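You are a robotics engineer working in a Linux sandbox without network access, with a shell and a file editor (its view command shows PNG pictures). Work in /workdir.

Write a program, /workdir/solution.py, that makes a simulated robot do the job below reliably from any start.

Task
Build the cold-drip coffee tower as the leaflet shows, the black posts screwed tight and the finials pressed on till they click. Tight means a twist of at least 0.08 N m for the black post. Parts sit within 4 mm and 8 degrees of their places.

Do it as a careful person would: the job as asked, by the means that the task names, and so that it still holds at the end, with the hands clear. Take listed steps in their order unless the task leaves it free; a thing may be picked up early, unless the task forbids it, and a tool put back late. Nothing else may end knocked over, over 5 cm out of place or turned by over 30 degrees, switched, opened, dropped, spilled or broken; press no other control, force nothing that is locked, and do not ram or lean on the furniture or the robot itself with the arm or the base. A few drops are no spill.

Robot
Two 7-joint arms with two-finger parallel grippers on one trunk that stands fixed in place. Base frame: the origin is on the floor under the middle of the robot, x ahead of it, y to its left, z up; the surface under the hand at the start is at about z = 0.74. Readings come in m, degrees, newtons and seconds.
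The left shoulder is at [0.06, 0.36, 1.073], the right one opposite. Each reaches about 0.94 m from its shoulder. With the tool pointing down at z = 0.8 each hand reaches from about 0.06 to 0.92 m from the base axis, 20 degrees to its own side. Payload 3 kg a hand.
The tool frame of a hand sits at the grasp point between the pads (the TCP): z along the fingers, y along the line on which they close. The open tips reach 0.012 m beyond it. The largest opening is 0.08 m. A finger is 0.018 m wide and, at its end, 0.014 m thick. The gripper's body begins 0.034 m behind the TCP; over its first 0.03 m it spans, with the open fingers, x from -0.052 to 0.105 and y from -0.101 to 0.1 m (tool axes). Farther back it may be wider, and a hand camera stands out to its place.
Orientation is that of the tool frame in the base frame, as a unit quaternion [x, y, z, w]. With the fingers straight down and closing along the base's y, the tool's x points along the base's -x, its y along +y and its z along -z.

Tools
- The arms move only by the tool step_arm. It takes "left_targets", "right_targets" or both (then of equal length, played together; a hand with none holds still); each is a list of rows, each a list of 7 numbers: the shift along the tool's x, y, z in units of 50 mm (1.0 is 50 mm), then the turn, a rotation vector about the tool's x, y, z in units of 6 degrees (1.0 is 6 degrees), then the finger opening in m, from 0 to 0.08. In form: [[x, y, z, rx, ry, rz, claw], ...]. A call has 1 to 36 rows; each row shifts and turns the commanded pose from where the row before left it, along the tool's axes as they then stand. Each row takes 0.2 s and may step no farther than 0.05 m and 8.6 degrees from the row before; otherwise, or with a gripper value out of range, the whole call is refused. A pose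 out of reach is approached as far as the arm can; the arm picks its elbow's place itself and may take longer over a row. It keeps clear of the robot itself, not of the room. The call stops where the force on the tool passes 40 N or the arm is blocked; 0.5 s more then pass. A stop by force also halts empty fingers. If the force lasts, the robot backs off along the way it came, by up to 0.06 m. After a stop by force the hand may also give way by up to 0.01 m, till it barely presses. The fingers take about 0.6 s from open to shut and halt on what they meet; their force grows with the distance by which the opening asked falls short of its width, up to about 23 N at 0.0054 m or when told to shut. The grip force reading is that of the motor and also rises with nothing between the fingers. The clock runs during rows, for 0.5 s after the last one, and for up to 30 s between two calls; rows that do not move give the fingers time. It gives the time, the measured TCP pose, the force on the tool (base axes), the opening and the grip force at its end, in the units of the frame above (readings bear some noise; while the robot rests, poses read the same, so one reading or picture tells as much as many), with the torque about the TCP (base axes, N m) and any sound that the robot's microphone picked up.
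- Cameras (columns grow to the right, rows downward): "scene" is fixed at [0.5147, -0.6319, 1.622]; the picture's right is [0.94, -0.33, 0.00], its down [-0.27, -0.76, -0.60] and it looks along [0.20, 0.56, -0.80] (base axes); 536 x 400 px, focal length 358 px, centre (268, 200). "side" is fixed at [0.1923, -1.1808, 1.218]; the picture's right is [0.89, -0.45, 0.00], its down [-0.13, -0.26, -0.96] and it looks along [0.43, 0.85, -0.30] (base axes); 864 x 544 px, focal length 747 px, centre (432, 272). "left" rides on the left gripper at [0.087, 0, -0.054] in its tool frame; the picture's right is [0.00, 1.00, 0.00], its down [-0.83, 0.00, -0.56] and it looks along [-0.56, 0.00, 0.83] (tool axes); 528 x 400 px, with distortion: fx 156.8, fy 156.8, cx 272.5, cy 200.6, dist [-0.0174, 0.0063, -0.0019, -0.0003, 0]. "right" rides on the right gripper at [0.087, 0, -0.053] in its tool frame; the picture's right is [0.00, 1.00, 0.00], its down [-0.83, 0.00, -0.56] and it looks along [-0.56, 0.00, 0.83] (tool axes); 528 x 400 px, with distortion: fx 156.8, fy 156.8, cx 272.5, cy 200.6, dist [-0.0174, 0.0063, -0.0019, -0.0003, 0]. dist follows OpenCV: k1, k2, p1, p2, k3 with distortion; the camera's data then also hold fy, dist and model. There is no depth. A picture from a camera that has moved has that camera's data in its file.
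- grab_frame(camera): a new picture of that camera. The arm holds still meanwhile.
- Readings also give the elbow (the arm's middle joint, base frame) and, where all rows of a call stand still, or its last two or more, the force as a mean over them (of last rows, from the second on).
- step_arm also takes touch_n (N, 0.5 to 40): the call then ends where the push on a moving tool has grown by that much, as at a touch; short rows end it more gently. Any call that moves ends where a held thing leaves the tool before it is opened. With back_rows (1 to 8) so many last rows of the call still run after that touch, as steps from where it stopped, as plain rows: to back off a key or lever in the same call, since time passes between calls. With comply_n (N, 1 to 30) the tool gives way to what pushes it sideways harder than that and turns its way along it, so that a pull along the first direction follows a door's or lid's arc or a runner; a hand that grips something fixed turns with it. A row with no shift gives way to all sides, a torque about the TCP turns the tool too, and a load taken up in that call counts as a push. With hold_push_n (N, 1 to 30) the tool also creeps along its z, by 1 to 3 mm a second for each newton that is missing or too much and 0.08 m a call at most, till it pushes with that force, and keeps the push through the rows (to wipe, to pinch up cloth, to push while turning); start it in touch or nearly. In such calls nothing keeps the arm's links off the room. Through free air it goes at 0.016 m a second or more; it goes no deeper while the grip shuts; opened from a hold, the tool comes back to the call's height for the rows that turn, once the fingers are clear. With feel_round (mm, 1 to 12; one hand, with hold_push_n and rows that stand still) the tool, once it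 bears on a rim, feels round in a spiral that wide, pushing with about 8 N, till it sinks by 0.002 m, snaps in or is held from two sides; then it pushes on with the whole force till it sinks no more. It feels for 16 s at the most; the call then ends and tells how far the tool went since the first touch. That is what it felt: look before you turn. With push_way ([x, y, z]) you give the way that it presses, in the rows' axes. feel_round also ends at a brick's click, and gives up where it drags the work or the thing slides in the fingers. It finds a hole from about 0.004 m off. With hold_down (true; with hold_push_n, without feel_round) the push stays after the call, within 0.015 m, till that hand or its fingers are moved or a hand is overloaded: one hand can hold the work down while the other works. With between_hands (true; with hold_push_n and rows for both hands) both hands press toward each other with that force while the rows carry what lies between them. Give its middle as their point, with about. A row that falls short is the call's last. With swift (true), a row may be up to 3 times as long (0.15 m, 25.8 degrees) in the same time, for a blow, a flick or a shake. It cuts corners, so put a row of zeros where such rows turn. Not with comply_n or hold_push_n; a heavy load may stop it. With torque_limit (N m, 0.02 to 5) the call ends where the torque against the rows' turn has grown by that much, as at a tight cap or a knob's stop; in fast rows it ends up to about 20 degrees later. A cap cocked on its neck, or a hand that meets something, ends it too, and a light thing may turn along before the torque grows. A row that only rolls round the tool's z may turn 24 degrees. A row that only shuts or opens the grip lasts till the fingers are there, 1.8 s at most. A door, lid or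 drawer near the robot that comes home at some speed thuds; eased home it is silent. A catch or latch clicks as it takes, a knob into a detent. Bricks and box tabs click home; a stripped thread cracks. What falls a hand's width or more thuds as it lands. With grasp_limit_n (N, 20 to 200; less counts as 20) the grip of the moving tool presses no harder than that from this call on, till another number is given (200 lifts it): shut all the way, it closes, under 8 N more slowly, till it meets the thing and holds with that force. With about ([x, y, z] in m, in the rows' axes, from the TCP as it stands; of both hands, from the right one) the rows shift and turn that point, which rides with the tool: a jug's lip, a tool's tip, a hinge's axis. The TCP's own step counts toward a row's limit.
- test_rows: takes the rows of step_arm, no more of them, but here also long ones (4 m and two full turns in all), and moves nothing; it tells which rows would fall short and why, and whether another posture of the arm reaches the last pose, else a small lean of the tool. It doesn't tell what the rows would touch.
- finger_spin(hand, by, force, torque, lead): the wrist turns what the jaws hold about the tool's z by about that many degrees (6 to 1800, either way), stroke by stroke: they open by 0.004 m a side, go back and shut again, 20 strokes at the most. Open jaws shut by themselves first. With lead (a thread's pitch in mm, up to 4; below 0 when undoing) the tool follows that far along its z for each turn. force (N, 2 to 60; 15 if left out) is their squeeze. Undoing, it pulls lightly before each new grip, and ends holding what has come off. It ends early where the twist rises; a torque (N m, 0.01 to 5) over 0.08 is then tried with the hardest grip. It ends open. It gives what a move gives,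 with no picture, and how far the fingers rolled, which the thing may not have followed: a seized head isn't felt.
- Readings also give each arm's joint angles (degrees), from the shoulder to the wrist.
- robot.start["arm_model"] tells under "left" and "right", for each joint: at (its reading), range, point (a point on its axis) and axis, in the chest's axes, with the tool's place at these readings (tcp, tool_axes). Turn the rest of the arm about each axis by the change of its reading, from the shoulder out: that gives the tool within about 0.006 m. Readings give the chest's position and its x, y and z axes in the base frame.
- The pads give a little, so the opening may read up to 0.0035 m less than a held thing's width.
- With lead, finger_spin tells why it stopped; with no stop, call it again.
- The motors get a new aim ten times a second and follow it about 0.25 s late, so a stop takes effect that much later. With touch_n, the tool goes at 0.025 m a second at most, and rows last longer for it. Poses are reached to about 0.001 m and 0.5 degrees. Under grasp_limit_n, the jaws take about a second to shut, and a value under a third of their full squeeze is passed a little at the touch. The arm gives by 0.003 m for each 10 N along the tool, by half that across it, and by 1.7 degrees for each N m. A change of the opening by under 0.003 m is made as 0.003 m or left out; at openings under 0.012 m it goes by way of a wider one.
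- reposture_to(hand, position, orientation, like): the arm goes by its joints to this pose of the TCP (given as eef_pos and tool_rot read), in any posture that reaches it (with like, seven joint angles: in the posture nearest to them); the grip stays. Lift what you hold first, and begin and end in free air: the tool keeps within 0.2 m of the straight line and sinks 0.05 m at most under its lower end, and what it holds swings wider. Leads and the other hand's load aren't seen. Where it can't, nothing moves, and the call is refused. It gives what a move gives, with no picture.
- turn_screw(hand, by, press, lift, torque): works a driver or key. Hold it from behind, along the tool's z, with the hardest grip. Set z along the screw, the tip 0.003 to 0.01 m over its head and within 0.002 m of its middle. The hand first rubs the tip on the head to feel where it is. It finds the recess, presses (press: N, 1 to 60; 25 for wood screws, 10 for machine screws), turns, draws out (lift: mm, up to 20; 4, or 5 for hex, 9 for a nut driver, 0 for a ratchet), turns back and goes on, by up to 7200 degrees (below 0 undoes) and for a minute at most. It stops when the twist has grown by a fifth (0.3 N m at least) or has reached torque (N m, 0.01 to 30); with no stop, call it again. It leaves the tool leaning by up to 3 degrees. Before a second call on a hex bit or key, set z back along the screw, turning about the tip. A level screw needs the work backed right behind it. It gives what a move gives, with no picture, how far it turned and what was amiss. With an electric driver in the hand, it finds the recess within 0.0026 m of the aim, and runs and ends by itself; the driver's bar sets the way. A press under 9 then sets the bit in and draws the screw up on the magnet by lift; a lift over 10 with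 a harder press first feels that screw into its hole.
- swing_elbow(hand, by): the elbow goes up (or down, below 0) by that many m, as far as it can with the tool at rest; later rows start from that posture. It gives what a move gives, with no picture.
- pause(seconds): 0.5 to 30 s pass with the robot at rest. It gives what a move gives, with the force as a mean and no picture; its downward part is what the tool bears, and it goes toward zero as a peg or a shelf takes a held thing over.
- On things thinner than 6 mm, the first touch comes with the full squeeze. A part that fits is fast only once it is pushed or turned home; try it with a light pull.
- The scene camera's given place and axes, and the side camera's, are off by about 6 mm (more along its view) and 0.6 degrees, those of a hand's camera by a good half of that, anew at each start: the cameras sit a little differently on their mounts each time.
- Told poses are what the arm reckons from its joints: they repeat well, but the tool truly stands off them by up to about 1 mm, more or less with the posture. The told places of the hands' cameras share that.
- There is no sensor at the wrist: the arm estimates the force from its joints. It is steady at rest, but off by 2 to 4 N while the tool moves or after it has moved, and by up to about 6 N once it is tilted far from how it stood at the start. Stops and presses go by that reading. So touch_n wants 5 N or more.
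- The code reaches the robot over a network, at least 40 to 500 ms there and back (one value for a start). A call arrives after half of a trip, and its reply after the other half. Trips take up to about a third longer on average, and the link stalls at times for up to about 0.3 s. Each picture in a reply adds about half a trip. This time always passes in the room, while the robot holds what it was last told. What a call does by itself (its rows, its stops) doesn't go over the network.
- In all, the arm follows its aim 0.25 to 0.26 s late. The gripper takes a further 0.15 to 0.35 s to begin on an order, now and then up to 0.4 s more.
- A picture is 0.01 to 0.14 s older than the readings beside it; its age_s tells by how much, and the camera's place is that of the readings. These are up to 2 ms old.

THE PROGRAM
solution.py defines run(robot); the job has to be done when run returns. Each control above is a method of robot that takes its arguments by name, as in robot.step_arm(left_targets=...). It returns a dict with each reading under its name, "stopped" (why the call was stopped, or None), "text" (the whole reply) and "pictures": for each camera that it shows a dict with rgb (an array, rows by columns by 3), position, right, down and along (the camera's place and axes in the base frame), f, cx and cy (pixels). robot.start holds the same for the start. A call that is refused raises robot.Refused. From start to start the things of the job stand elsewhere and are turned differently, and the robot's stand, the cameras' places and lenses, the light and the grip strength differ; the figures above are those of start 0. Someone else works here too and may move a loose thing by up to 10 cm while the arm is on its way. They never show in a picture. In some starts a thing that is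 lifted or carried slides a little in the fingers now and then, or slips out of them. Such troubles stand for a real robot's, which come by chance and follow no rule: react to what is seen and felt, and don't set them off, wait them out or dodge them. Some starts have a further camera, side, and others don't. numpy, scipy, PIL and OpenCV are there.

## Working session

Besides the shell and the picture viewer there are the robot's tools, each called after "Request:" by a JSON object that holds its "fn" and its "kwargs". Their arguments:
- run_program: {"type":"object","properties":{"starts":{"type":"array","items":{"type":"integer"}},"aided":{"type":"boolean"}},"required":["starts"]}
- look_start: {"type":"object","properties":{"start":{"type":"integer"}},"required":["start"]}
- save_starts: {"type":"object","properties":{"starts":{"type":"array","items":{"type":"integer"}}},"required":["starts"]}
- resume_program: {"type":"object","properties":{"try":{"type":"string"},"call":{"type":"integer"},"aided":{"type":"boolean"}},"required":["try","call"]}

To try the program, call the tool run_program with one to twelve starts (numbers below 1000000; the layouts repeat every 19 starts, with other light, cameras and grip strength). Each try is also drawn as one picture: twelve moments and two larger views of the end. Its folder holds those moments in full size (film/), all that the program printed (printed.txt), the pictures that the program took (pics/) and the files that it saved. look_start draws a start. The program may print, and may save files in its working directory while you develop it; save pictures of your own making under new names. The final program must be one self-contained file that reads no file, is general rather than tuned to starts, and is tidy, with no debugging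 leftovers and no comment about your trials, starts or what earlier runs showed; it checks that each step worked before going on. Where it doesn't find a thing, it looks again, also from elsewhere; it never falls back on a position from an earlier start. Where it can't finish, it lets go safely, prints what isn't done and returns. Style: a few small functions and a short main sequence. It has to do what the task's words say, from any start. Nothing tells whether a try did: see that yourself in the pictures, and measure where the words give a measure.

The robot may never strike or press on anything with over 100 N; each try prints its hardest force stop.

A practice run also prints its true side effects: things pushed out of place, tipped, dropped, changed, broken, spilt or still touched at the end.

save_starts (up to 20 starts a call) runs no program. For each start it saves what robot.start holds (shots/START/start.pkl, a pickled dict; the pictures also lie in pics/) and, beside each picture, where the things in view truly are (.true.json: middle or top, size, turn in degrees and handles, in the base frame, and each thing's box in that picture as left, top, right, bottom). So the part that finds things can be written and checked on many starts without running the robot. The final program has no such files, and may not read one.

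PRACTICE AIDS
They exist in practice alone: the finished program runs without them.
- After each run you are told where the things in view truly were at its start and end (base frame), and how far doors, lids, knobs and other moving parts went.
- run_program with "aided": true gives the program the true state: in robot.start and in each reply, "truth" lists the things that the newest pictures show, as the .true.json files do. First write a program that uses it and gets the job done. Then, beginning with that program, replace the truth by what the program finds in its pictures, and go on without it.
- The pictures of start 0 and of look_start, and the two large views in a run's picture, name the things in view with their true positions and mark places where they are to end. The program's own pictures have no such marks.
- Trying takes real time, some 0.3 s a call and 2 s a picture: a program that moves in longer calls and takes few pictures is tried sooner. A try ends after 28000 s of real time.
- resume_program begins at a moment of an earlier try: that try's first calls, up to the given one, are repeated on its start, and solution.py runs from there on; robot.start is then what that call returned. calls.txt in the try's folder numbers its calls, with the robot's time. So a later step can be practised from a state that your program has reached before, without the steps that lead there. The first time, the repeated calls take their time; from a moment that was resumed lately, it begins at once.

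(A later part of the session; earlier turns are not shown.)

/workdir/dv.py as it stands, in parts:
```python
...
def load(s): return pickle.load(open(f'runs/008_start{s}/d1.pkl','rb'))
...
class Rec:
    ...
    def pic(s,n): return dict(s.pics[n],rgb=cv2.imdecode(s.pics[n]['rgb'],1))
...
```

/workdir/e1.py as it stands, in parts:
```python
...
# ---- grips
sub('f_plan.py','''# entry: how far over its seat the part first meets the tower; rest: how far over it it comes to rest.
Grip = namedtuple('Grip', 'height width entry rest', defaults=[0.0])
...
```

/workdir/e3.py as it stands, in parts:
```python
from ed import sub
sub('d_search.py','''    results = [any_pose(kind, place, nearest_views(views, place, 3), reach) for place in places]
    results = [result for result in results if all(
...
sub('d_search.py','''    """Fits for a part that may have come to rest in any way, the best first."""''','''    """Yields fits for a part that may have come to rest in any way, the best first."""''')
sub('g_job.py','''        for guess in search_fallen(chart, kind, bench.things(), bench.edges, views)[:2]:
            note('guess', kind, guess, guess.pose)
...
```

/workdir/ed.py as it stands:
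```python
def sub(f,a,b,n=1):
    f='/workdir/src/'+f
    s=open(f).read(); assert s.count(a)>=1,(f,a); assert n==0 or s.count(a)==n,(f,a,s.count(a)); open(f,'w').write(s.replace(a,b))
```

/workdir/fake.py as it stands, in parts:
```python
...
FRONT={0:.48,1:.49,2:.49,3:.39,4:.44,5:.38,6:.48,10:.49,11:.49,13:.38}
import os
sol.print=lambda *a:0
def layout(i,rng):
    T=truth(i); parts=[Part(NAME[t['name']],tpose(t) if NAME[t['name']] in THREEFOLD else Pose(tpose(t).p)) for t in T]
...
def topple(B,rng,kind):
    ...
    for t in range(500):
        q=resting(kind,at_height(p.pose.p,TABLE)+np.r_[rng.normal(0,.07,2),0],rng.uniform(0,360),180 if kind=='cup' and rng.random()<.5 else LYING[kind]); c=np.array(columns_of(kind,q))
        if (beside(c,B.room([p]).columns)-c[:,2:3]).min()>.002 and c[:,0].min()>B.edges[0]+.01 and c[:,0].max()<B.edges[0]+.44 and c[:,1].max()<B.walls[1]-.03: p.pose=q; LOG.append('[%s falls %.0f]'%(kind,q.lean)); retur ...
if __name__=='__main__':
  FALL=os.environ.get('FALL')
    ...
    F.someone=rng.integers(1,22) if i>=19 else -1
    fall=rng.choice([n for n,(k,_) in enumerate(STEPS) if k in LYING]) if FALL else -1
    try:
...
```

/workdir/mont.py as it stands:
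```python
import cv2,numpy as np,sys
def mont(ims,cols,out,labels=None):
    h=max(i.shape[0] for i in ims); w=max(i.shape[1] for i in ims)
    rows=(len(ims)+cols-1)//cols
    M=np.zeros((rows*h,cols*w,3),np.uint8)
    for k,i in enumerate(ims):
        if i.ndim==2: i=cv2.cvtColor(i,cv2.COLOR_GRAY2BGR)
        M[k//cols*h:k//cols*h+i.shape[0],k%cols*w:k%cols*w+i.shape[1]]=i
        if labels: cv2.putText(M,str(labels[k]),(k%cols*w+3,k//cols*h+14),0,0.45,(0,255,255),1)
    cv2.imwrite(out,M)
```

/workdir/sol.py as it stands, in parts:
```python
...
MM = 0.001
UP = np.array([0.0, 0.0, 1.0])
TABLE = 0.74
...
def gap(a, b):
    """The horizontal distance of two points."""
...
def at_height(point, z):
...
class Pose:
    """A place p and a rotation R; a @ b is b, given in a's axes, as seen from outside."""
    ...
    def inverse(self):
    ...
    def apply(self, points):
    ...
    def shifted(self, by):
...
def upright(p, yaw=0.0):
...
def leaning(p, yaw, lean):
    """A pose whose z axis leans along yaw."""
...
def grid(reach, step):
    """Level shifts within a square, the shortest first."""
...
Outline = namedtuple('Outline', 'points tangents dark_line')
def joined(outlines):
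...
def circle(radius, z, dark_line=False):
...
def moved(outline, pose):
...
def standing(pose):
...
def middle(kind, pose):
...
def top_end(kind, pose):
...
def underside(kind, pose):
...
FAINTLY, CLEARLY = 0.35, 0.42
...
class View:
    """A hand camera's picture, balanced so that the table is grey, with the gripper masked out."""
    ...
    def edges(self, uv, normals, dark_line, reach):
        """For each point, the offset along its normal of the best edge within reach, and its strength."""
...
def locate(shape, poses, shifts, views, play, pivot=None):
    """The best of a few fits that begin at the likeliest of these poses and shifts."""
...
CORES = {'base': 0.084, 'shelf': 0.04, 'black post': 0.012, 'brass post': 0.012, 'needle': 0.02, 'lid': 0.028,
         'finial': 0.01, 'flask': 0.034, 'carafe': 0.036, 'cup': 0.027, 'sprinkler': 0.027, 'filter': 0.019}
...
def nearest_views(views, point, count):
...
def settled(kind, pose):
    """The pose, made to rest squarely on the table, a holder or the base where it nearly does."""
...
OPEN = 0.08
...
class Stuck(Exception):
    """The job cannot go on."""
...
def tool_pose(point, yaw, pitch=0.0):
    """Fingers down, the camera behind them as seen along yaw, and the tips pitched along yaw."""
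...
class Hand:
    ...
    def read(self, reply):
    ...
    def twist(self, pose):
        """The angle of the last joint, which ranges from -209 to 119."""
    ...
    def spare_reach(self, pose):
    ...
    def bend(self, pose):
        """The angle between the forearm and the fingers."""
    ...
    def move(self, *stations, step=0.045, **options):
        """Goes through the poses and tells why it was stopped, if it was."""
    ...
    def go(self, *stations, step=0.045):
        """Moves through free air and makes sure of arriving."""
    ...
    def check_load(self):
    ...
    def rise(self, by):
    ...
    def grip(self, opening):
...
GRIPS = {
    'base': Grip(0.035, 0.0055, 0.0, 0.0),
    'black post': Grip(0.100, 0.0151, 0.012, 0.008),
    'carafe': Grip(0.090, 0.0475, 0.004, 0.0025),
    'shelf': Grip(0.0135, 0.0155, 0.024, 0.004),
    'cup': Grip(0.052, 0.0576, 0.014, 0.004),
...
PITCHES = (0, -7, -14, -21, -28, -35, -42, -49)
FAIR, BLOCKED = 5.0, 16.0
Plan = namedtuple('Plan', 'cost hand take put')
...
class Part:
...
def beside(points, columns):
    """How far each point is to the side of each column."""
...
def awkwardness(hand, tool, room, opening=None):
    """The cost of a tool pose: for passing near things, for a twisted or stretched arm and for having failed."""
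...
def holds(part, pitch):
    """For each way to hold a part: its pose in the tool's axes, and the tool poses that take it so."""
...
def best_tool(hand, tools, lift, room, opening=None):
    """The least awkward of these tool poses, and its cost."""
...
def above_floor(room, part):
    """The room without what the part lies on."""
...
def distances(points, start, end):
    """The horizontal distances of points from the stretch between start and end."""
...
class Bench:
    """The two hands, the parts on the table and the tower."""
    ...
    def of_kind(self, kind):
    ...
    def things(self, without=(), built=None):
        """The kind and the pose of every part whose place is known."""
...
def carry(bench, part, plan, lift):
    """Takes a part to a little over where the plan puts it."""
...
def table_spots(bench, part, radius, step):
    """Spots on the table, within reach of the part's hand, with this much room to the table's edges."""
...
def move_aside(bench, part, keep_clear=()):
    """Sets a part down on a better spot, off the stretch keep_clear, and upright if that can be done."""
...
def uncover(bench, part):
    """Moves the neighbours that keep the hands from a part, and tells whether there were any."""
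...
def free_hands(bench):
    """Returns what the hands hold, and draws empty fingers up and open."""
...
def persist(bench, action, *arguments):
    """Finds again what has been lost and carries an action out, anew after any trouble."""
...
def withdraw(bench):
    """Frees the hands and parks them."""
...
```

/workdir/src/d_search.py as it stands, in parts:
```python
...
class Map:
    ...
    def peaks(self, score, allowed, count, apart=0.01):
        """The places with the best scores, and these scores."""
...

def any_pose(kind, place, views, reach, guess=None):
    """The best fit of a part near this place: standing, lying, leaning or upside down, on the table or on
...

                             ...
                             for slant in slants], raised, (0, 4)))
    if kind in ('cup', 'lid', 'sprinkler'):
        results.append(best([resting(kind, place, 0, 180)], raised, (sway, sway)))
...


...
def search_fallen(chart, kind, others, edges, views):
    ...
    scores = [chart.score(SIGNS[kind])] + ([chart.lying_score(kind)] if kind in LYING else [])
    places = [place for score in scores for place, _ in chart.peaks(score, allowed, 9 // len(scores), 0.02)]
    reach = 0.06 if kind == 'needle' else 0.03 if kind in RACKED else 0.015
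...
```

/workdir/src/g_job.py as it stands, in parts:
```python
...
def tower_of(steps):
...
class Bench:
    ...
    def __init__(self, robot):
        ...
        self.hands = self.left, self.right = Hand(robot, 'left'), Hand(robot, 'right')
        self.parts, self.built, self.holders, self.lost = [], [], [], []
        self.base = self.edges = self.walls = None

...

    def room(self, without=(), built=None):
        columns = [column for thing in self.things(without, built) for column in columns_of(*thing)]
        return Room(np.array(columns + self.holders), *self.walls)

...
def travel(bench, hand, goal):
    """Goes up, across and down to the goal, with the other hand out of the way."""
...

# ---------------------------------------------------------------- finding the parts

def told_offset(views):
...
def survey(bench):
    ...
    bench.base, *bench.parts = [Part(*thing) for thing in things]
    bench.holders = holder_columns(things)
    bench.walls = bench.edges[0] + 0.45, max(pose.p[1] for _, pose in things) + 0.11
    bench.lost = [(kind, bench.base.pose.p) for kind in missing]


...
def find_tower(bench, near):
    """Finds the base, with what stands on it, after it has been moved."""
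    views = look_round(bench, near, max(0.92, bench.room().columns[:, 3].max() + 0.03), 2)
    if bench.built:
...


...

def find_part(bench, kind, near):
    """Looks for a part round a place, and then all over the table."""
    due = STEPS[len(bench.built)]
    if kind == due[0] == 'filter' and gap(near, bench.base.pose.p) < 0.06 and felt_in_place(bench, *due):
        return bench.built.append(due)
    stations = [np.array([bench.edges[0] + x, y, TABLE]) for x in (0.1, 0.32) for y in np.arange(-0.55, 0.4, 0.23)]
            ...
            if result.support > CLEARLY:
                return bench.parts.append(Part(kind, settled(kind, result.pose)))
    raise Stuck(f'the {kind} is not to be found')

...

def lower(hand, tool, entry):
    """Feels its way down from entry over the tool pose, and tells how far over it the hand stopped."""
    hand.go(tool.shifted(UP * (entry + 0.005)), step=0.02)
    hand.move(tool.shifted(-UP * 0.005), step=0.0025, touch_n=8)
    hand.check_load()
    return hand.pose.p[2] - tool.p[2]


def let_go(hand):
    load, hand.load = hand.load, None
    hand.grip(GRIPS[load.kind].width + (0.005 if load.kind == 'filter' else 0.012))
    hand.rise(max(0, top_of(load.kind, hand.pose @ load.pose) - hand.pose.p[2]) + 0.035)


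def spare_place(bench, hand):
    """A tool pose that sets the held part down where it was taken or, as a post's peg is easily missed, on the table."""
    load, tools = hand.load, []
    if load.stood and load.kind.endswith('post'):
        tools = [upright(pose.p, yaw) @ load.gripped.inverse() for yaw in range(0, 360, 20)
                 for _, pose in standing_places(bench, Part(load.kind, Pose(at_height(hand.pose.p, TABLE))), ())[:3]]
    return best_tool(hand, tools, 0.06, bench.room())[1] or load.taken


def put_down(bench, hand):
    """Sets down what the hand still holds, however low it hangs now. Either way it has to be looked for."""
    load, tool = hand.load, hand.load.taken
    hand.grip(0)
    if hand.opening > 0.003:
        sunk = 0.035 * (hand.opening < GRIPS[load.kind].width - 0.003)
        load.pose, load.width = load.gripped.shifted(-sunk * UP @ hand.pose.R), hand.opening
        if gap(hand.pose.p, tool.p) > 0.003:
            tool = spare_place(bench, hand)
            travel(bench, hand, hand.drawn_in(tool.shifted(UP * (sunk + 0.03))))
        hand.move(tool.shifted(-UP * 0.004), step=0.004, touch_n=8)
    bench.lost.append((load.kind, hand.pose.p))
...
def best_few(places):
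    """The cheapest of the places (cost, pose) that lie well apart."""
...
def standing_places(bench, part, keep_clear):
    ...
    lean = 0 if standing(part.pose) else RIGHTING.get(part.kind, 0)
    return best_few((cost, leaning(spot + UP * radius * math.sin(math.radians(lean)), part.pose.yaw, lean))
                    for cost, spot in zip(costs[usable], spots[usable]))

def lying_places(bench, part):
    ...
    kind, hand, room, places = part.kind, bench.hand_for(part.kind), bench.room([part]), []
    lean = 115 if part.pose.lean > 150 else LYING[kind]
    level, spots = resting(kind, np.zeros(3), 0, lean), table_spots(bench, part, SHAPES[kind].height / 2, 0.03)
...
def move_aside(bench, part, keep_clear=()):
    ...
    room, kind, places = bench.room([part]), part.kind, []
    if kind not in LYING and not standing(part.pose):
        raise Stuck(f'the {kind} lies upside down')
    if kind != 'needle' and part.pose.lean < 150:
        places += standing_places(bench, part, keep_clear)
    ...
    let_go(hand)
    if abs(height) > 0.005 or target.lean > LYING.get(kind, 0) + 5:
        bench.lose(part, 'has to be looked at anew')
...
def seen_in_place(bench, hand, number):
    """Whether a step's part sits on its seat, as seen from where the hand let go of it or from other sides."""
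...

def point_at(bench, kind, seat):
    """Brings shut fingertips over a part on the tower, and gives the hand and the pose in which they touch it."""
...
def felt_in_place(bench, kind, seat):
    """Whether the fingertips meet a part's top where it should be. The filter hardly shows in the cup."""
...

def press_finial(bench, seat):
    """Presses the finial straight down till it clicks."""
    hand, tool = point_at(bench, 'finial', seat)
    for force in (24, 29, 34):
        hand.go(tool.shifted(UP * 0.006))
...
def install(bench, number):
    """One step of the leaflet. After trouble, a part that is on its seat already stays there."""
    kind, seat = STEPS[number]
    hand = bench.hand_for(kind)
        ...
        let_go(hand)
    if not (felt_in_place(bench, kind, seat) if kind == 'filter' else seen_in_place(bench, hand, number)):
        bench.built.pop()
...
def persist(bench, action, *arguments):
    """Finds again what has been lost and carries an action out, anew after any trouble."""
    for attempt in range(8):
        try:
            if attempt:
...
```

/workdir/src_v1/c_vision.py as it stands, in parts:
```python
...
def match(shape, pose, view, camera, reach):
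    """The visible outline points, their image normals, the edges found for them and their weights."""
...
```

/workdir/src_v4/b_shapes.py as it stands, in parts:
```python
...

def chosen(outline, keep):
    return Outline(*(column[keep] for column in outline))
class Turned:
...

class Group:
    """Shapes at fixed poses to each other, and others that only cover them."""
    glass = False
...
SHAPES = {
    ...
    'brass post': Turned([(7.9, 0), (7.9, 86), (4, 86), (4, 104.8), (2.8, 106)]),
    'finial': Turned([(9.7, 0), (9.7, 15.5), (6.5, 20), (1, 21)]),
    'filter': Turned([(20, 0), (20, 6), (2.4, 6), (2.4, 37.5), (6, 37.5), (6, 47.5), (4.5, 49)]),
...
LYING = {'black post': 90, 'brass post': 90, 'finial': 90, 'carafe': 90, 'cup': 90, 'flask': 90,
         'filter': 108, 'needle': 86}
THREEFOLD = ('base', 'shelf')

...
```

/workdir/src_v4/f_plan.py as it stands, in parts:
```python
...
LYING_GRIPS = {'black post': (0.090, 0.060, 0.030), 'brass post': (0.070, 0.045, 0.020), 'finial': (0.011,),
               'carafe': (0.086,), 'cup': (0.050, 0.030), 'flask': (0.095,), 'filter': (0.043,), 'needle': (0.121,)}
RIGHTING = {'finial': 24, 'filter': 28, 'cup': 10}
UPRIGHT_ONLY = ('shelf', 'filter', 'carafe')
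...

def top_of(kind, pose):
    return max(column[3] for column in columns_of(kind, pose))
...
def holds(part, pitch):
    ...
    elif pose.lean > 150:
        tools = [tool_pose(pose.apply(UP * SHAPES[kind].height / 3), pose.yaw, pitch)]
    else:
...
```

View /workdir/pics/a.png

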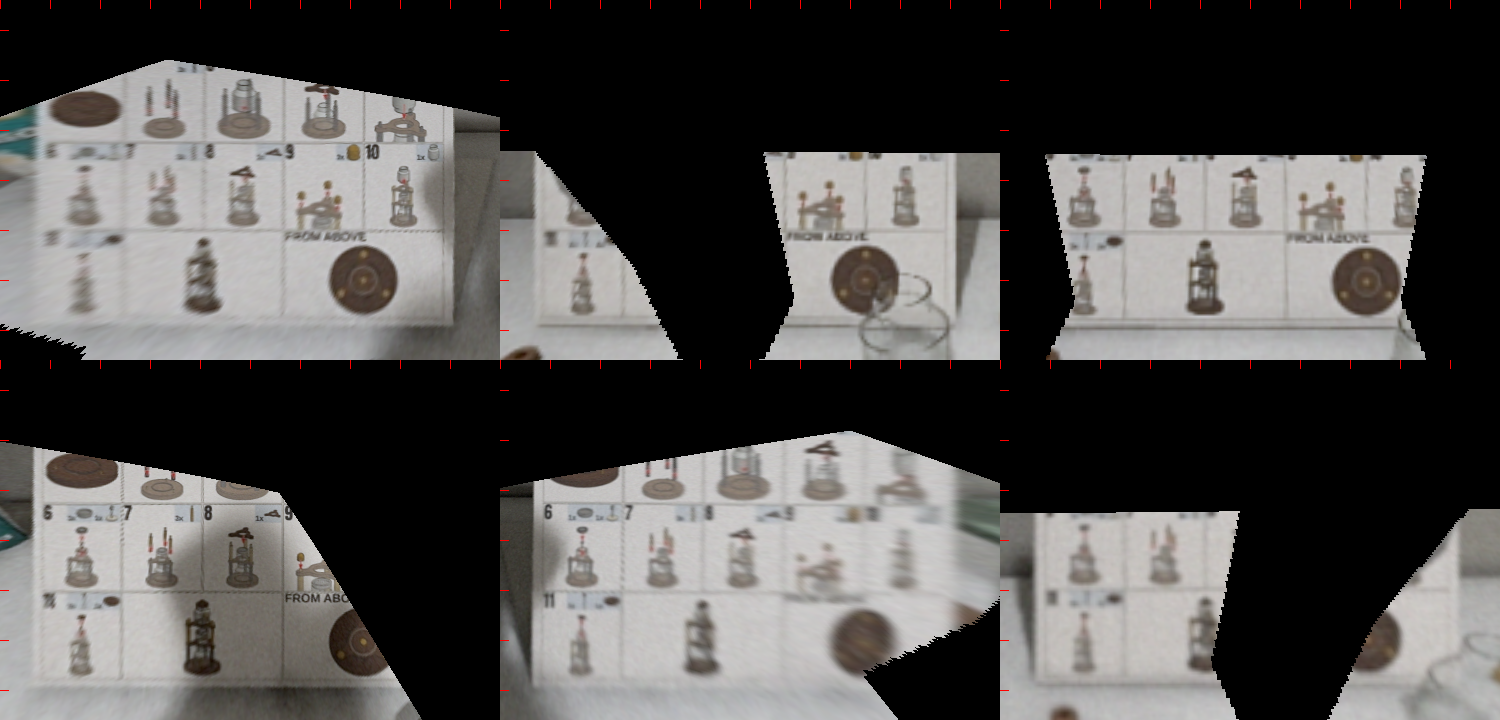

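View /workdir/start0/pics/000_side.png

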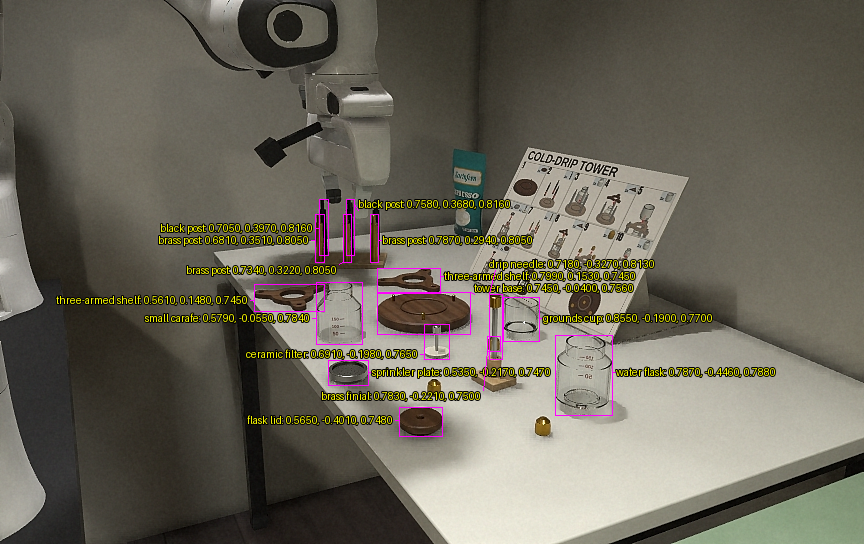

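```bash
cd /workdir && cat > t53.py <<'E'
from dv import *
import glob,sys
np.set_printoptions(precision=0,suppress=True)
def line(start,end,dark_line):
    points=np.linspace(start,end,round(np.linalg.norm(np.subtract(end,start))/12))*MM
    return Outline(points,np.gradient(points,axis=0)/0.012,np.full(len(points),dark_line))
class Leaflet:
    height=0.26
    slope=leaning([0,0,0],0,-60)
    def __init__(s):
        lines=[line((5,y,0),(187,y,0),False) for y in(-210,210)]+[line((100*(y in(-120,41))+12*(y in(121,-39)),y,0),(187,y,0),True) for y in (-120,-39,41,121)]+[line((x,-200,0),(x,200,0),x>5) for x in (5,100,187)]
        s.print=moved(joined(lines+[moved(circle(.034,0),Pose([.05,-.119,0]))]),s.slope)
    def outline(s,eye): return s.print
L=Leaflet()
def cal(R):
    n=[f[0] for f in R.fits if f[1]=='calib']
    later={s:[c for c in R.pics[n[-1]+1:] if c['side']==s][0] for s in('left','right')}
    vs=[]
    for k in range(n[-1]-19,n[-1]+1):
        c=R.pic(k); l=later[c['side']]; M=Pose(*l['tool']).inverse()@Pose(*l['camera']); vs.append(View(c,Pose(*c['tool'])@M,Pose(*c['tool']),c['open']))
    return vs
if __name__=='__main__':
  ds=sorted(glob.glob('runs/01[3456]*'),key=lambda d:int(d.split('start')[1])%19)
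  for d in ds[int(sys.argv[1])::2]:
    try: R=Rec(d[5:]); vs=cal(R); E=R.R['states']['survey']['edges']
    except Exception as e: continue
    t=time.time(); c=np.array([E[0]+.47,E[1]+.59,TABLE])
    v=nearest_views(vs,c+UP*.05,5)
    r=locate(L,[upright(c,y) for y in range(-15,16,3)],grid(.12,.004),v,[.003,.003,0,0,0,2])
    print('%2d'%(int(d.split('start')[1])%19),d[5:],np.array(E)*1e3,'%.2f'%r.support,r.pose.p[:2]*1e3,'%.1f'%r.pose.yaw,(r.pose.p-c)[:2]*1e3,len(v),'%.1fs'%(time.time()-t),flush=True)
E
export OMP_NUM_THREADS=1; (python t53.py 0 > o0.txt & python t53.py 1 > o1.txt; wait); cat o0.txt o1.txt | sort -n
```

```text
 0 014_start57 [ 490. -670.  566.] 0.60 [940. -84.] 4.6 [-20.  -4.] 5 1.4s
 0 015_start114 [ 486. -670.  566.] 0.52 [942. -85.] 4.8 [-14.  -5.] 5 1.7s
 0 016_start152 [ 484. -668.  556.] 0.63 [942. -83.] 5.1 [-12.  -5.] 5 1.4s
 1 014_start58 [ 486. -714.  514.] 0.58 [ 923. -114.] -0.3 [-33.  10.] 5 1.1s
 1 015_start115 [ 492. -714.  506.] 0.60 [ 923. -115.] -0.5 [-39.   9.] 5 1.3s
 1 016_start153 [ 484. -726.  532.] 0.65 [ 923. -116.] -0.5 [-31.  20.] 5 1.3s
 2 016_start154 [ 488. -618.  558.] 0.62 [963. -68.] -2.0 [  5. -40.] 5 1.5s
 3 014_start60 [ 392. -568.  490.] 0.57 [877.   6.] 5.4 [ 15. -16.] 5 1.4s
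 3 016_start155 [ 392. -570.  494.] 0.62 [876.   8.] 5.4 [ 14. -12.] 5 1.5s
 4 015_start118 [ 442. -670.  546.] 0.52 [ 896. -170.] 3.8 [-16. -90.] 5 1.4s
 4 016_start156 [ 444. -672.  554.] 0.54 [ 897. -171.] 4.0 [-17. -89.] 5 1.5s
 5 014_start62 [ 392. -720.  612.] 0.55 [847. -77.] -0.3 [-15.  53.] 5 1.4s
 5 015_start119 [ 386. -722.  538.] 0.61 [845. -77.] -0.0 [-11.  55.] 5 1.4s
 5 016_start157 [ 396. -714.  514.] 0.58 [847. -78.] -0.6 [-19.  46.] 5 1.4s
 6 014_start63 [ 490. -720.  514.] 0.58 [985. -87.] 2.1 [25. 43.] 5 1.1s
 6 016_start158 [ 488. -714.  506.] 0.55 [982. -87.] 2.3 [24. 37.] 5 1.4s
 7 014_start64 [ 390. -672.  554.] 0.52 [836. -49.] 11.9 [-24.  33.] 5 1.2s
 7 016_start159 [ 394. -664.  534.] 0.54 [835. -50.] 11.5 [-29.  24.] 5 1.4s
 8 015_start122 [ 442. -666.  532.] 0.63 [874.  26.] -3.8 [-38. 102.] 5 1.3s
 8 016_start160 [ 440. -670.  540.] 0.57 [873.  26.] -3.6 [-37. 106.] 5 1.2s
 9 016_start161 [ 390. -722.  -84.] 0.53 [833. -78.] 4.4 [-27.  54.] 5 1.2s
10 014_start67 [ 490. -672.  570.] 0.62 [968. -34.] 6.9 [ 8. 48.] 5 1.4s
10 015_start124 [ 494. -672.  552.] 0.55 [968. -35.] 6.8 [ 4. 47.] 5 1.4s
10 016_start162 [ 488. -666.  554.] 0.58 [968. -35.] 6.7 [10. 41.] 5 1.3s
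11 014_start68 [ 484. -722.  500.] 0.57 [964. -63.] 6.7 [10. 69.] 5 1.2s
11 016_start163 [ 488. -718.  516.] 0.67 [964. -62.] 6.7 [ 6. 66.] 5 1.2s
12 015_start126 [ 396. -568.  498.] 0.45 [875.  31.] 5.2 [9. 9.] 5 1.5s
13 015_start127 [ 392. -622.  506.] 0.55 [866. -27.] -0.9 [4. 5.] 5 1.3s
14 015_start128 [ 340. -722.  520.] 0.63 [ 779. -128.] -1.8 [-31.   4.] 5 1.3s
15 015_start129 [ 394. -722.  -94.] 0.54 [867. -16.] -6.5 [  3. 116.] 5 1.2s
16 014_start73 [ 444. -672.  530.] 0.51 [ 909. -148.] 3.4 [ -5. -66.] 5 1.4s
17 015_start131 [ 392. -714.  518.] 0.54 [845. -81.] -6.2 [-17.  43.] 5 1.2s
18 014_start75 [ 490. -718.  516.] 0.64 [963. -88.] -2.5 [ 3. 40.] 5 1.4s
```

```bash
cd /workdir && python - <<'E'
from ed import sub
# leaflet
sub('b_shapes.py','''def chosen(outline, keep):''','''def line(start, end, dark_line):
    points = np.linspace(start, end, round(math.dist(start, end) / 12)) * MM
    return Outline(points, np.gradient(points, axis=0) / (12 * MM), np.full(len(points), dark_line))


def chosen(outline, keep):''')
sub('b_shapes.py','''class Group:
''','''class Leaflet:
    """The edges, ruled lines and round picture of the sheet that leans back behind the parts."""
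    height, depth, width = 0.257, 0.148, 0.42

    def outline(self, _):
        rules = [line((5, y, 0), (187, y, 0), False) for y in (-210, 210)]
        rules += [line((x, y, 0), (187, y, 0), True) for x, y in ((100, -120), (12, -39), (100, 41), (12, 121))]
        rules += [line((x, -200, 0), (x, 200, 0), x > 5) for x in (5, 100, 187)]
        return moved(joined(rules + [moved(circle(0.034, 0), Pose([0.05, -0.119, 0]))]), leaning([0, 0, 0], 0, -60))


class Group:
''')
sub('d_search.py','''def any_pose(''','''def search_leaflet(views, near):
    """The leaflet's pose, if it is to be seen."""
    result = locate(Leaflet(), [upright(near, yaw) for yaw in range(-18, 19, 3)], grid(0.2, 0.004),
                    nearest_views(views, near + UP * 0.05, 5), [0.003, 0.003, 0, 0, 0, 2])
    note('leaflet', '', result.support, result.pose.p * 1e3, result.pose.yaw)
    return result.pose if result.support > FAINTLY else None


def any_pose(''')
sub('f_plan.py','''def top_of(kind, pose):''','''def leaflet_columns(pose):
    """Rows of cylinders that rise like stairs over the leaflet."""
    return [(*pose.apply([Leaflet.depth * row / 8 + 0.03, y, 0])[:2], 0.03, TABLE + Leaflet.height * (row + 1) / 8)
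            for row in range(8) for y in np.linspace(-1, 1, 12) * (Leaflet.width / 2 - 0.022)]


def top_of(kind, pose):''')
sub('g_job.py','''    bench.holders = holder_columns(things)
''','''    leaflet = search_leaflet(views, np.array([bench.edges[0] + 0.46, bench.base.pose.p[1], TABLE]))
    bench.fixtures = holder_columns(things) + (leaflet_columns(leaflet) if leaflet else [])
''')
sub('g_job.py','self.parts, self.built, self.holders, self.lost','self.parts, self.built, self.fixtures, self.lost')
sub('g_job.py','np.array(columns + self.holders)','np.array(columns + self.fixtures)')
sub('g_job.py','max(0.92, bench.room().columns[:, 3].max() + 0.03)','max(0.92, TABLE + tower_of(bench.built).height + 0.03)')
# finial, discs
sub('b_shapes.py',"Turned([(9.7, 0), (9.7, 15.5), (6.5, 20), (1, 21)])","Turned([(9.7, 0), (9.7, 15.3), (4.6, 20.5)], rings=[(4.9, 0)])")
sub('b_shapes.py',"""         'filter': 108, 'needle': 86}
""","""         'sprinkler': 90, 'lid': 90, 'filter': 108, 'needle': 86}
# What can stand upside down, and from what lean it goes on onto its side or its foot.
UPENDED = {'cup': 115, 'finial': 110, 'sprinkler': 97, 'lid': 97}
""")
sub('d_search.py',"if kind in ('cup', 'lid', 'sprinkler'):","if kind in UPENDED:")
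sub('d_search.py',"chart.peaks(score, allowed, 9 // len(scores), 0.02)","chart.peaks(score, allowed, 6, 0.02)")
sub('f_plan.py',"""'flask': (0.095,), 'filter': (0.043,), 'needle': (0.121,)}
RIGHTING = {'finial': 24, 'filter': 28, 'cup': 10}""","""'flask': (0.095,), 'filter': (0.043,), 'needle': (0.121,),
               'sprinkler': (0.010,), 'lid': (0.010,)}
RIGHTING = {'finial': 24, 'filter': 28, 'cup': 10, 'sprinkler': 32, 'lid': 32}""")
sub('f_plan.py',"tools = [tool_pose(pose.apply(UP * SHAPES[kind].height / 3), pose.yaw, pitch)]","tools = [tool_pose(pose.apply(UP * SHAPES[kind].height * 0.4), pose.yaw, pitch) @ Pose([0, 0, -0.005])]")
sub('g_job.py',"lean = 115 if part.pose.lean > 150 else LYING[kind]","lean = (UPENDED if part.pose.lean > 150 else LYING)[kind]")
sub('g_job.py',"""    return best_few((cost, leaning(spot + UP * radius * math.sin(math.radians(lean)), part.pose.yaw, lean))
                    for cost, spot in zip(costs[usable], spots[usable]))""","""    pose = resting(part.kind, np.zeros(3), part.pose.yaw, lean)
    return best_few((cost, pose.shifted(spot)) for cost, spot in zip(costs[usable], spots[usable]))""")
E
sed -i 's/holders/fixtures/g' src/zdev.py fake.py; grep -n holders *.py src/*.py | grep -v '^sol' | cut -c1-120
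```

```text
t15.py:9:    B.holders=holder_columns(B.things()); B.walls=front+.45,max(p.pose.p[1] for p in parts)+.11
src/xexp1.py:6:    bl=sorted(bench.of_kind('black post'),key=lambda p:p.pose.p[0]); bench.holders=[(*(2*bl[1].pose.p-bl[
src/xexp2.py:6:    bl=sorted(bench.of_kind('black post'),key=lambda p:p.pose.p[0]); bench.holders=[(*(2*bl[1].pose.p-bl[
```

```bash
cd /workdir && python - <<'E'
from ed import sub
sub('g_job.py','''    if kind not in LYING and not standing(part.pose):
        raise Stuck(f'the {kind} lies upside down')
''','')
sub('g_job.py',"if abs(height) > 0.005 or target.lean > LYING.get(kind, 0) + 5:","if abs(height) > 0.005 or min(target.lean, abs(target.lean - LYING.get(kind, 0))) > 5:")
old=open('src/g_job.py').read()
a=old.index('def point_at('); b=old.index('def press_finial(')
sub('g_job.py',old[a:b],'')
sub('g_job.py','''# ---------------------------------------------------------------- finding the parts
''','''def lower(hand, tool, entry):
    """Feels its way down from entry over the tool pose, and tells how far over it the hand stopped."""
    hand.go(tool.shifted(UP * (entry + 0.005)), step=0.02)
    hand.move(tool.shifted(-UP * 0.005), step=0.0025, touch_n=8)
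    hand.check_load()
    return hand.pose.p[2] - tool.p[2]


def point_at(bench, point):
    """Brings shut fingertips over a point, and gives the hand and the pose in which they touch it."""
    options = []
    for hand, pitch in itertools.product(bench.hands, PITCHES[:3]):
        tools = [tool_pose(point, yaw, pitch) @ Pose([0, 0, -0.012]) for yaw in range(0, 360, 15)]
        cost, tool = best_tool(hand, tools, 0.02, bench.room())
        options.append((cost + 3 * gap(hand.pose.p, point) + (pitch / 6) ** 2, hand, tool))
    cost, hand, tool = min(options, key=lambda option: option[0])
    if cost > BLOCKED + 5:
        raise Stuck(f'no hand gets to {point.round(3)}')
    hand.grip(0)
    travel(bench, hand, tool.shifted(UP * 0.022))
    return hand, tool


def felt_at(bench, point):
    """Whether fingertips that come from above meet something at this point."""
    hand, tool = point_at(bench, point)
    height = lower(hand, tool.shifted(-UP * 0.003), 0.018) - 0.003
    note('felt', '', hand, height)
    hand.rise(0.04)
    return abs(height) < 0.004


# ---------------------------------------------------------------- finding the parts
''')
s=open('src/g_job.py').read()
a=s.rindex('def lower(hand'); b=s.index('def let_go(')
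open('src/g_job.py','w').write(s[:a]+s[b:])
sub('g_job.py','''    if kind == due[0] == 'filter' and gap(near, bench.base.pose.p) < 0.06 and felt_in_place(bench, *due):
''','''    if kind == due[0] == 'filter' and gap(near, bench.base.pose.p) < 0.06 and felt_at(bench, bench.top_on(*due)):
''')
sub('g_job.py','''    def room(self, without=(), built=None):''','''    def top_on(self, kind, seat):
        return top_end(kind, self.base.pose @ seat)

    def room(self, without=(), built=None):''')
sub('g_job.py',"    hand, tool = point_at(bench, 'finial', seat)\n","    hand, tool = point_at(bench, bench.top_on('finial', seat))\n")
sub('g_job.py',"    if not (felt_in_place(bench, kind, seat) if kind == 'filter' else seen_in_place(bench, hand, number)):","    if not (felt_at(bench, bench.top_on(kind, seat)) if kind == 'filter' else seen_in_place(bench, hand, number)):")
sub('g_job.py','''    """One step of the leaflet. After trouble, a part that is on its seat already stays there."""''','''    """One step of the leaflet. After trouble, a part that is on its seat already stays there.
    The filter hardly shows in the cup, so it is felt for."""''')
sub('g_job.py','''                return bench.parts.append(Part(kind, settled(kind, result.pose)))
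''','''                return bench.parts.append(Part(kind, right_way_up(bench, kind, settled(kind, result.pose))))
''')
sub('g_job.py','''def find_part(bench, kind, near):''','''def right_way_up(bench, kind, pose):
    """The sprinkler looks much the same from both sides, but only its upper side is hollow."""
    if kind == 'sprinkler' and not 8 < pose.lean < 172:
        foot = at_height(middle(kind, pose), underside(kind, pose))
        with contextlib.suppress(Stuck):
            return resting(kind, foot, 0, 180 * felt_at(bench, foot + UP * SHAPES[kind].height))
    return pose


def find_part(bench, kind, near):''')
sub('g_job.py',"for attempt in range(8):\n        try:","for attempt in range(16):\n        try:")
E
sh build.sh; cat states.py; cat t15.py | head -30
```

```text
import glob,pickle,os
os.makedirs('states',exist_ok=True)
for d in sorted(glob.glob('runs/01[3-9]*/rec.pkl')+glob.glob('runs/02*/rec.pkl')):
    l=int(d.split('start')[1].split('/')[0])%19
    if os.path.exists(f'states/{l}.pkl'): continue
    st=pickle.load(open(d,'rb'))['states'].get('survey')
    if st and len(st['parts'])==19: pickle.dump(st,open(f'states/{l}.pkl','wb'))
print(sorted(int(f[:-4]) for f in os.listdir('states')))
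import fake,sys
from fake import *
import fake as K
def state(i):
    rng=np.random.default_rng(i); K.LOG=[]
    parts,front=layout(i%19,rng) if i<1000 else random_layout(rng)
    F=K.F=Fake(pickle.load(open(f'shots/{i%19}/start.pkl','rb'))); B=K.B=F.b=Bench(F); F.cur=None; F.bad={}; F.flying=False; F.cpu=0
    B.base=[p for p in parts if p.kind=='base'][0]; B.parts=[p for p in parts if p is not B.base]; B.edges=(front,min(p.pose.p[1] for p in parts)-.1,.6)
    B.holders=holder_columns(B.things()); B.walls=front+.45,max(p.pose.p[1] for p in parts)+.11
    fall=rng.choice([n for n,(k,_) in enumerate(STEPS) if k in LYING])
    try:
        sol.persist(B,sol.bring_base_near); sol.schedule_moves(B)
        for n in range(len(STEPS)):
            if n==fall: topple(B,rng,STEPS[n][0])
            sol.persist(B,sol.install,n)
            if n>fall+2: break
    except Stuck as e: print(e)
    return B
def draw(B,spots=()):
    im=np.full((500,900,3),255,np.uint8); f=lambda x,y:(int(450-y*700),int(720-x*700))
    for x,y,r,t in sorted(B.room().columns.tolist(),key=lambda c:c[3]):
        g=int(np.clip(230-(t-.74)*900,0,230)); cv2.circle(im,f(x,y),int(r*700),(g,g,g),-1)
    for p in B.parts:
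        cv2.putText(im,p.kind[:5],f(*p.pose.p[:2]),0,.45,(0,0,255))
    for h in B.hands:
        for r in(.35,.77,.82): cv2.circle(im,f(*h.shoulder[:2]),int(r*700),(255,150,0))
    cv2.line(im,f(B.edges[0],-1),f(B.edges[0],1),(0,160,0)); cv2.line(im,f(B.walls[0],-1),f(B.walls[0],1),(0,160,0)); cv2.line(im,f(0,B.walls[1]),f(1,B.walls[1]),(0,160,0))
    for c,s in spots: cv2.drawMarker(im,f(*s[:2]),(200,0,200),0,8)
    return im
if __name__=='__main__':
```

```bash
cd /workdir && python - <<'E'
import re
L={}
for l in open('o0.txt').read().split('\n')+open('o1.txt').read().split('\n'):
    m=re.match(r'\s*(\d+) \S+ \[.*?\] \S+ \[(.*?)\] (\S+)',l)
    if m: L[int(m.group(1))]=(*[float(x)/1e3 for x in re.findall(r'-?\d+',m.group(2))],float(m.group(3)))
print(L)
s=open('fake.py').read()
s=s.replace("import os\nsol.print","LEAF=%r\nimport os\nsol.print"%L)
s=s.replace("B.fixtures=holder_columns(B.things());","lf=LEAF[i%19] if i<1000 else (front+.48,-.05,0); B.fixtures=holder_columns(B.things())+leaflet_columns(upright([*lf[:2],.74],lf[2]));")
s=s.replace("180 if kind=='cup' and rng.random()<.5","180 if kind in UPENDED and rng.random()<.7")
s=s.replace("if k in LYING]) if FALL","if k in (LYING if FALL=='1' else FALL.split(','))]) if FALL")
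open('fake.py','w').write(s)
E
export OMP_NUM_THREADS=1; (python fake.py 0 1 2 3 4 5 6 7 8 9 > f1.txt 2>&1 & python fake.py 10 11 12 13 14 15 16 17 18 > f2.txt 2>&1; wait); cat f1.txt f2.txt | cut -c1-330
```

```text
{0: (0.94, -0.084, 4.6), 1: (0.923, -0.114, -0.3), 2: (0.963, -0.068, -2.0), 3: (0.877, 0.006, 5.4), 4: (0.896, -0.17, 3.8), 5: (0.847, -0.078, -0.6), 6: (0.985, -0.087, 2.1), 7: (0.836, -0.049, 11.9), 8: (0.874, 0.026, -3.8), 9: (0.833, -0.078, 4.4), 10: (0.968, -0.034, 6.9), 11: (0.964, -0.063, 6.7), 13: (0.866, -0.027, -0.9), 15: (0.867, -0.016, -6.5), 12: (0.875, 0.031, 5.2), 14: (0.779, -0.128, -1.8), 16: (0.909, -0.148, 3.4), 17: (0.845, -0.081, -6.2), 18: (0.963, -0.088, -2.5)}
0 460s cpu45/3.8 slide base 0.0 p0 l81mm 
1 504s cpu52/3.0 aside carafe 0.0 p0 r440mm; slide base 0.6 p0 r130mm; plan sprinkler 2.7 p21; aside shelf 1.6 p14 l258mm; plan finial 46.5 p7; aside flask 0.1 p0 r226mm 
2 468s cpu32/1.6 slide base 0.0 p0 r10mm; aside carafe 2.3 p21 r310mm; plan finial 4.9 p21; plan lid 3.1 p14 
3 438s cpu35/3.0  
4 473s cpu49/2.1 slide base 0.3 p0 l58mm; plan finial 21.4 p0; aside finial 3.4 p28 l134mm 
5 458s cpu35/2.4 slide base 0.1 p0 l36mm; plan finial 12.0 p14; aside finial 5.7 p35 r189mm; plan lid 2.8 p21 
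6 494s cpu60/2.7 aside sprinkler 0.0 p0 r181mm; slide base 1.0 p0 r133mm; aside finial 0.4 p0 r179mm; aside carafe 1.8 p14 r256mm 
7 445s cpu35/2.5 slide base 0.0 p0 l28mm; plan sprinkler 2.3 p14 
8 321s cpu25/1.6 aside finial 69.5 p14 r172mm; plan finial 80.0 p21; aside finial 75.6 p28 r200mm; EXC Stuck('there is no way to move the finial')  
9 407s cpu36/2.7  {'finial': array([99., 92.,  3., 43.])}
10 489s cpu46/3.4 slide base 0.0 p0 l85mm; aside filter 5.6 p42 r484mm; plan cup 2.7 p21 
11 488s cpu53/3.2 aside cup 0.0 p0 r369mm; aside finial 0.0 p0 r291mm; slide base 0.1 p0 r184mm; aside carafe 2.5 p21 r213mm; plan flask 2.4 p21 
12 432s cpu41/3.2  
13 411s cpu40/3.4  
14 445s cpu38/2.6 slide base 0.1 p0 l22mm 
15 412s cpu38/3.3  
16 461s cpu36/2.4 slide base 0.0 p0 l22mm; aside filter 1.9 p14 r108mm; plan finial 2.6 p21 
17 435s cpu31/2.2 slide base 0.1 p0 r36mm 
18 514s cpu40/1.7 aside shelf 0.0 p0 r89mm; slide base 0.0 p0 r178mm; aside finial 0.1 p0 r85mm; aside carafe 1.7 p14 r278mm 
```

```bash
cd /workdir && python - <<'E'
import pickle,glob,numpy as np
np.set_printoptions(precision=0,suppress=True)
from dv import *
import fake
for d in sorted(glob.glob('runs/01[456]*/rec.pkl'),key=lambda d:int(d.split('start')[1].split('/')[0])%19):
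    l=int(d.split('start')[1].split('/')[0])%19
    st=pickle.load(open(d,'rb'))['states'].get('survey')
    if not st: continue
    P=upright([*fake.LEAF[l][:2],.74],fake.LEAF[l][2]).inverse()
    near=[(k,np.round(P.apply(p)[:2]*1e3)) for k,p,R in st['parts'] if P.apply(p)[0]+SHAPES[k].radius*(k!='base')>-.04 ] if True else 0
    print(l,d[5:17],len(st['parts']),near)
E
```

```text
Traceback (most recent call last):
  File "<stdin>", line 10, in <module>
AttributeError: 'Group' object has no attribute 'radius'
```

```bash
cd /workdir && python - <<'E'
import pickle,glob,numpy as np
np.set_printoptions(precision=0,suppress=True)
from dv import *
import fake
for d in sorted(glob.glob('runs/01[456]*/rec.pkl'),key=lambda d:int(d.split('start')[1].split('/')[0])%19):
    l=int(d.split('start')[1].split('/')[0])%19
    st=pickle.load(open(d,'rb'))['states'].get('survey')
    if not st: continue
    P=upright([*fake.LEAF[l][:2],.74],fake.LEAF[l][2]).inverse()
    near=[(k,*map(int,P.apply(p)[:2]*1e3)) for k,p,R in st['parts'] if P.apply(p)[0]+CORES[k]>-.04 ] 
    print(l,d[5:17],len(st['parts']),near)
st=pickle.load(open('states/8.pkl','rb')); print([(k,p*1e3) for k,p,R in st['parts'] if k=='finial'])
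E
```

```text
0 015_start114 19 []
0 016_start152 19 []
0 014_start57/ 19 []
1 015_start115 19 [('shelf', -79, 190), ('brass post', -40, 350), ('black post', -32, 402), ('sprinkler', -30, -374)]
1 016_start153 19 [('brass post', -40, 350), ('black post', -33, 401), ('sprinkler', -30, -374)]
1 014_start58/ 19 [('shelf', -79, 190), ('brass post', -40, 351), ('black post', -32, 402), ('sprinkler', -28, -370)]
2 016_start154 19 [('lid', -66, -221), ('cup', -64, -333)]
3 016_start155 19 []
3 014_start60/ 19 []
4 016_start156 19 []
4 015_start118 19 []
5 014_start62/ 19 [('lid', 50, -340), ('finial', 16, -264), ('carafe', -57, -167)]
5 016_start157 19 [('lid', 48, -343), ('finial', 14, -266), ('carafe', -59, -169)]
5 015_start119 19 [('lid', 48, -342), ('finial', 15, -264), ('carafe', -58, -168)]
6 014_start63/ 19 []
6 016_start158 19 []
7 016_start159 19 [('brass post', 23, 416), ('brass post', -34, 404), ('black post', -45, 455), ('black post', 12, 467), ('sprinkler', -18, -284)]
7 014_start64/ 19 [('brass post', -34, 404), ('brass post', 24, 418), ('black post', -45, 455), ('black post', 13, 469), ('sprinkler', -18, -283)]
8 015_start122 19 [('cup', -43, -492)]
8 016_start160 19 [('cup', -43, -491)]
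9 015_start123 19 [('lid', -37, -277)]
9 016_start161 19 [('lid', -39, -278)]
10 016_start162 19 []
10 015_start124 19 []
10 014_start67/ 19 []
11 016_start163 19 []
11 014_start68/ 19 []
12 015_start126 19 []
13 015_start127 19 [('sprinkler', -51, -289)]
14 015_start128 19 [('black post', -43, 456), ('flask', 3, -355), ('cup', -57, -150)]
15 015_start129 19 [('sprinkler', -65, -161)]
16 014_start73/ 19 [('filter', -56, 1)]
17 015_start131 19 [('flask', -63, -456)]
18 014_start75/ 19 [('carafe', -61, -321)]Traceback (most recent call last):
  File "<stdin>", line 12, in <module>
FileNotFoundError: [Errno 2] No such file or directory: 'states/8.pkl'
```

```bash
cd /workdir && python states.py; export OMP_NUM_THREADS=1; (python fake.py 8 9 24 43 62 27 > f1.txt 2>&1 & FALL=lid,sprinkler,finial python fake.py 19 20 21 22 23 24 25 26 27 28 29 30  > f2.txt 2>&1; wait); cat f1.txt f2.txt | cut -c1-430
```

```text
[0, 1, 2, 3, 4, 5, 6, 7, 8, 9, 10, 11, 12, 13, 14, 15, 16, 17, 18]
Still running in the background as job /tmp/bash_jobs.1000/3ac65327d203 (pid 18925).
```

```bash
cd /workdir && cat > src/xexp4.py <<'E'

# ---- upend parts, then right them
import os
_seed=int(os.getcwd().split('start')[-1]) if 'start' in os.getcwd() else 0
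def upend(bench,kind):
    part=bench.of_kind(kind)[-1]; hand=bench.right; room=bench.room([part])
    for pitch in (-49,-42,-35):
        (held,takes),=holds(part,pitch); c,take_=best_tool(hand,takes,.03,above_floor(room,part),GRIPS[kind].width+.018)
        if c<5: break
    else: print('cannot upend',kind); return False
    spots=table_spots(bench,part,.08,.02); free=beside(spots,room.columns).min(1); spots=spots[np.argsort(-free.clip(0,.13)+.1*distances(spots,part.pose.p,part.pose.p))[:25]]
    tools=[tool_pose(s+UP*.1,y,pitch+118) for s in spots for y in range(0,360,20)]
    tools=[t for t in tools if hand.spare_reach(t)>.04 and -170<hand.twist(t)<90 and 20<hand.bend(t)<110]
    put=min(tools,key=lambda t:awkwardness(hand,t,room))
    carry(bench,part,Plan(0,hand,take_,put),0)
    hand.load=None; hand.grip(OPEN); print('UPENDED',kind,hand.pose.p*1e3); hand.rise(.06); bench.lost.append((kind,hand.pose.p)); return True
def righting(bench,kind):
    for _ in range(6):
        part=bench.of_kind(kind)[-1]; print('STATE',kind,'lean %.0f'%part.pose.lean,vs_truth(kind,part.pose))
        if standing(part.pose): return
        if not uncover(bench,part): move_aside(bench,part)
def _run(robot):
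    bench=Bench(robot); persist(bench,survey); note('survey','',bench)
    for kind in (['lid','sprinkler','finial'],['sprinkler','finial','lid'],['finial','lid','sprinkler'])[_seed%3]:
        try:
            if persist(bench,upend,kind): persist(bench,righting,kind)
        except Stuck as e: print('STUCK',e); bench.lost=[]; free_hands(bench); bench.lost=[]
    withdraw(bench)
E
sleep 120; cat f1.txt f2.txt | cut -c1-430
```

```text
8 430s cpu54/2.9 plan finial 17.7 p21; aside finial 3.5 p35 r40mm 
9 407s cpu39/2.9  {'finial': array([99., 92.,  3., 43.])}
24 472s cpu42/2.4 slide base 0.1 p0 l36mm; [sprinkler moved]; plan finial 12.0 p14; aside finial 5.7 p35 r189mm; plan lid 2.8 p21 
43 458s cpu39/3.1 slide base 0.1 p0 l36mm; plan finial 12.0 p14; aside finial 5.7 p35 r189mm; plan lid 2.8 p21 
62 458s cpu38/3.4 slide base 0.1 p0 l36mm; plan finial 12.0 p14; aside finial 5.7 p35 r189mm; plan lid 2.8 p21 
27 442s cpu44/2.3 [filter moved]; plan finial 17.7 p21; aside finial 3.5 p35 r40mm 
19 539s cpu60/3.1 [finial falls 180]; aside finial 2.5 p21 r107mm; aside finial 0.1 p0 r29mm; aside finial 1.9 p17 r5mm 
20 405s cpu43/2.6 [finial falls 180]; plan finial 46.5 p7; aside flask 0.1 p0 r226mm; [flask moved]; aside finial 66.2 p21 r151mm; EXC Stuck('there is no way to move the finial')  
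21 509s cpu58/2.7 [lid falls 90]; aside lid 1.2 p14 r200mm; aside lid 0.9 p16 r22mm 
22 493s cpu51/2.6 [lid falls 180]; aside lid 5.5 p34 r83mm; aside lid 1.1 p16 r12mm {'lid': array([99., 99.,  3., 99.])}
23 292s cpu35/1.6 [sprinkler falls 180]; aside sprinkler 4.8 p34 l22mm; aside sprinkler 3.2 p16 r137mm 
24 503s cpu42/2.3 [finial falls 90]; plan finial 12.0 p14; aside finial 5.7 p35 r189mm; aside finial 2.0 p17 r4mm; plan lid 2.8 p21 
25 412s cpu55/2.0 [finial falls 180]; aside finial 61.2 p35 r43mm; EXC Stuck('there is no way to move the finial')  
26 481s cpu50/2.3 [finial falls 180]; aside finial 19.0 p21 l67mm; aside finial 2.0 p17 l47mm {'finial': array([18., 99., -2., 45.])}
27 472s cpu61/3.3 [finial falls 90]; plan finial 17.8 p21; aside finial 3.5 p35 r40mm; aside finial 2.0 p17 r48mm 
28 524s cpu61/2.2 [finial falls 180]; aside finial 2.6 p21 l63mm; aside finial 0.0 p0 l0mm; aside finial 2.0 p17 r16mm 
29 584s cpu57/3.2 [finial falls 180]; aside finial 2.5 p21 r42mm; aside finial 0.2 p0 r59mm; aside finial 1.9 p17 r15mm 
30 314s cpu32/2.1 [sprinkler falls 180]; aside sprinkler 3.8 p34 r153mm; aside sprinkler 1.0 p16 r43mm 
```

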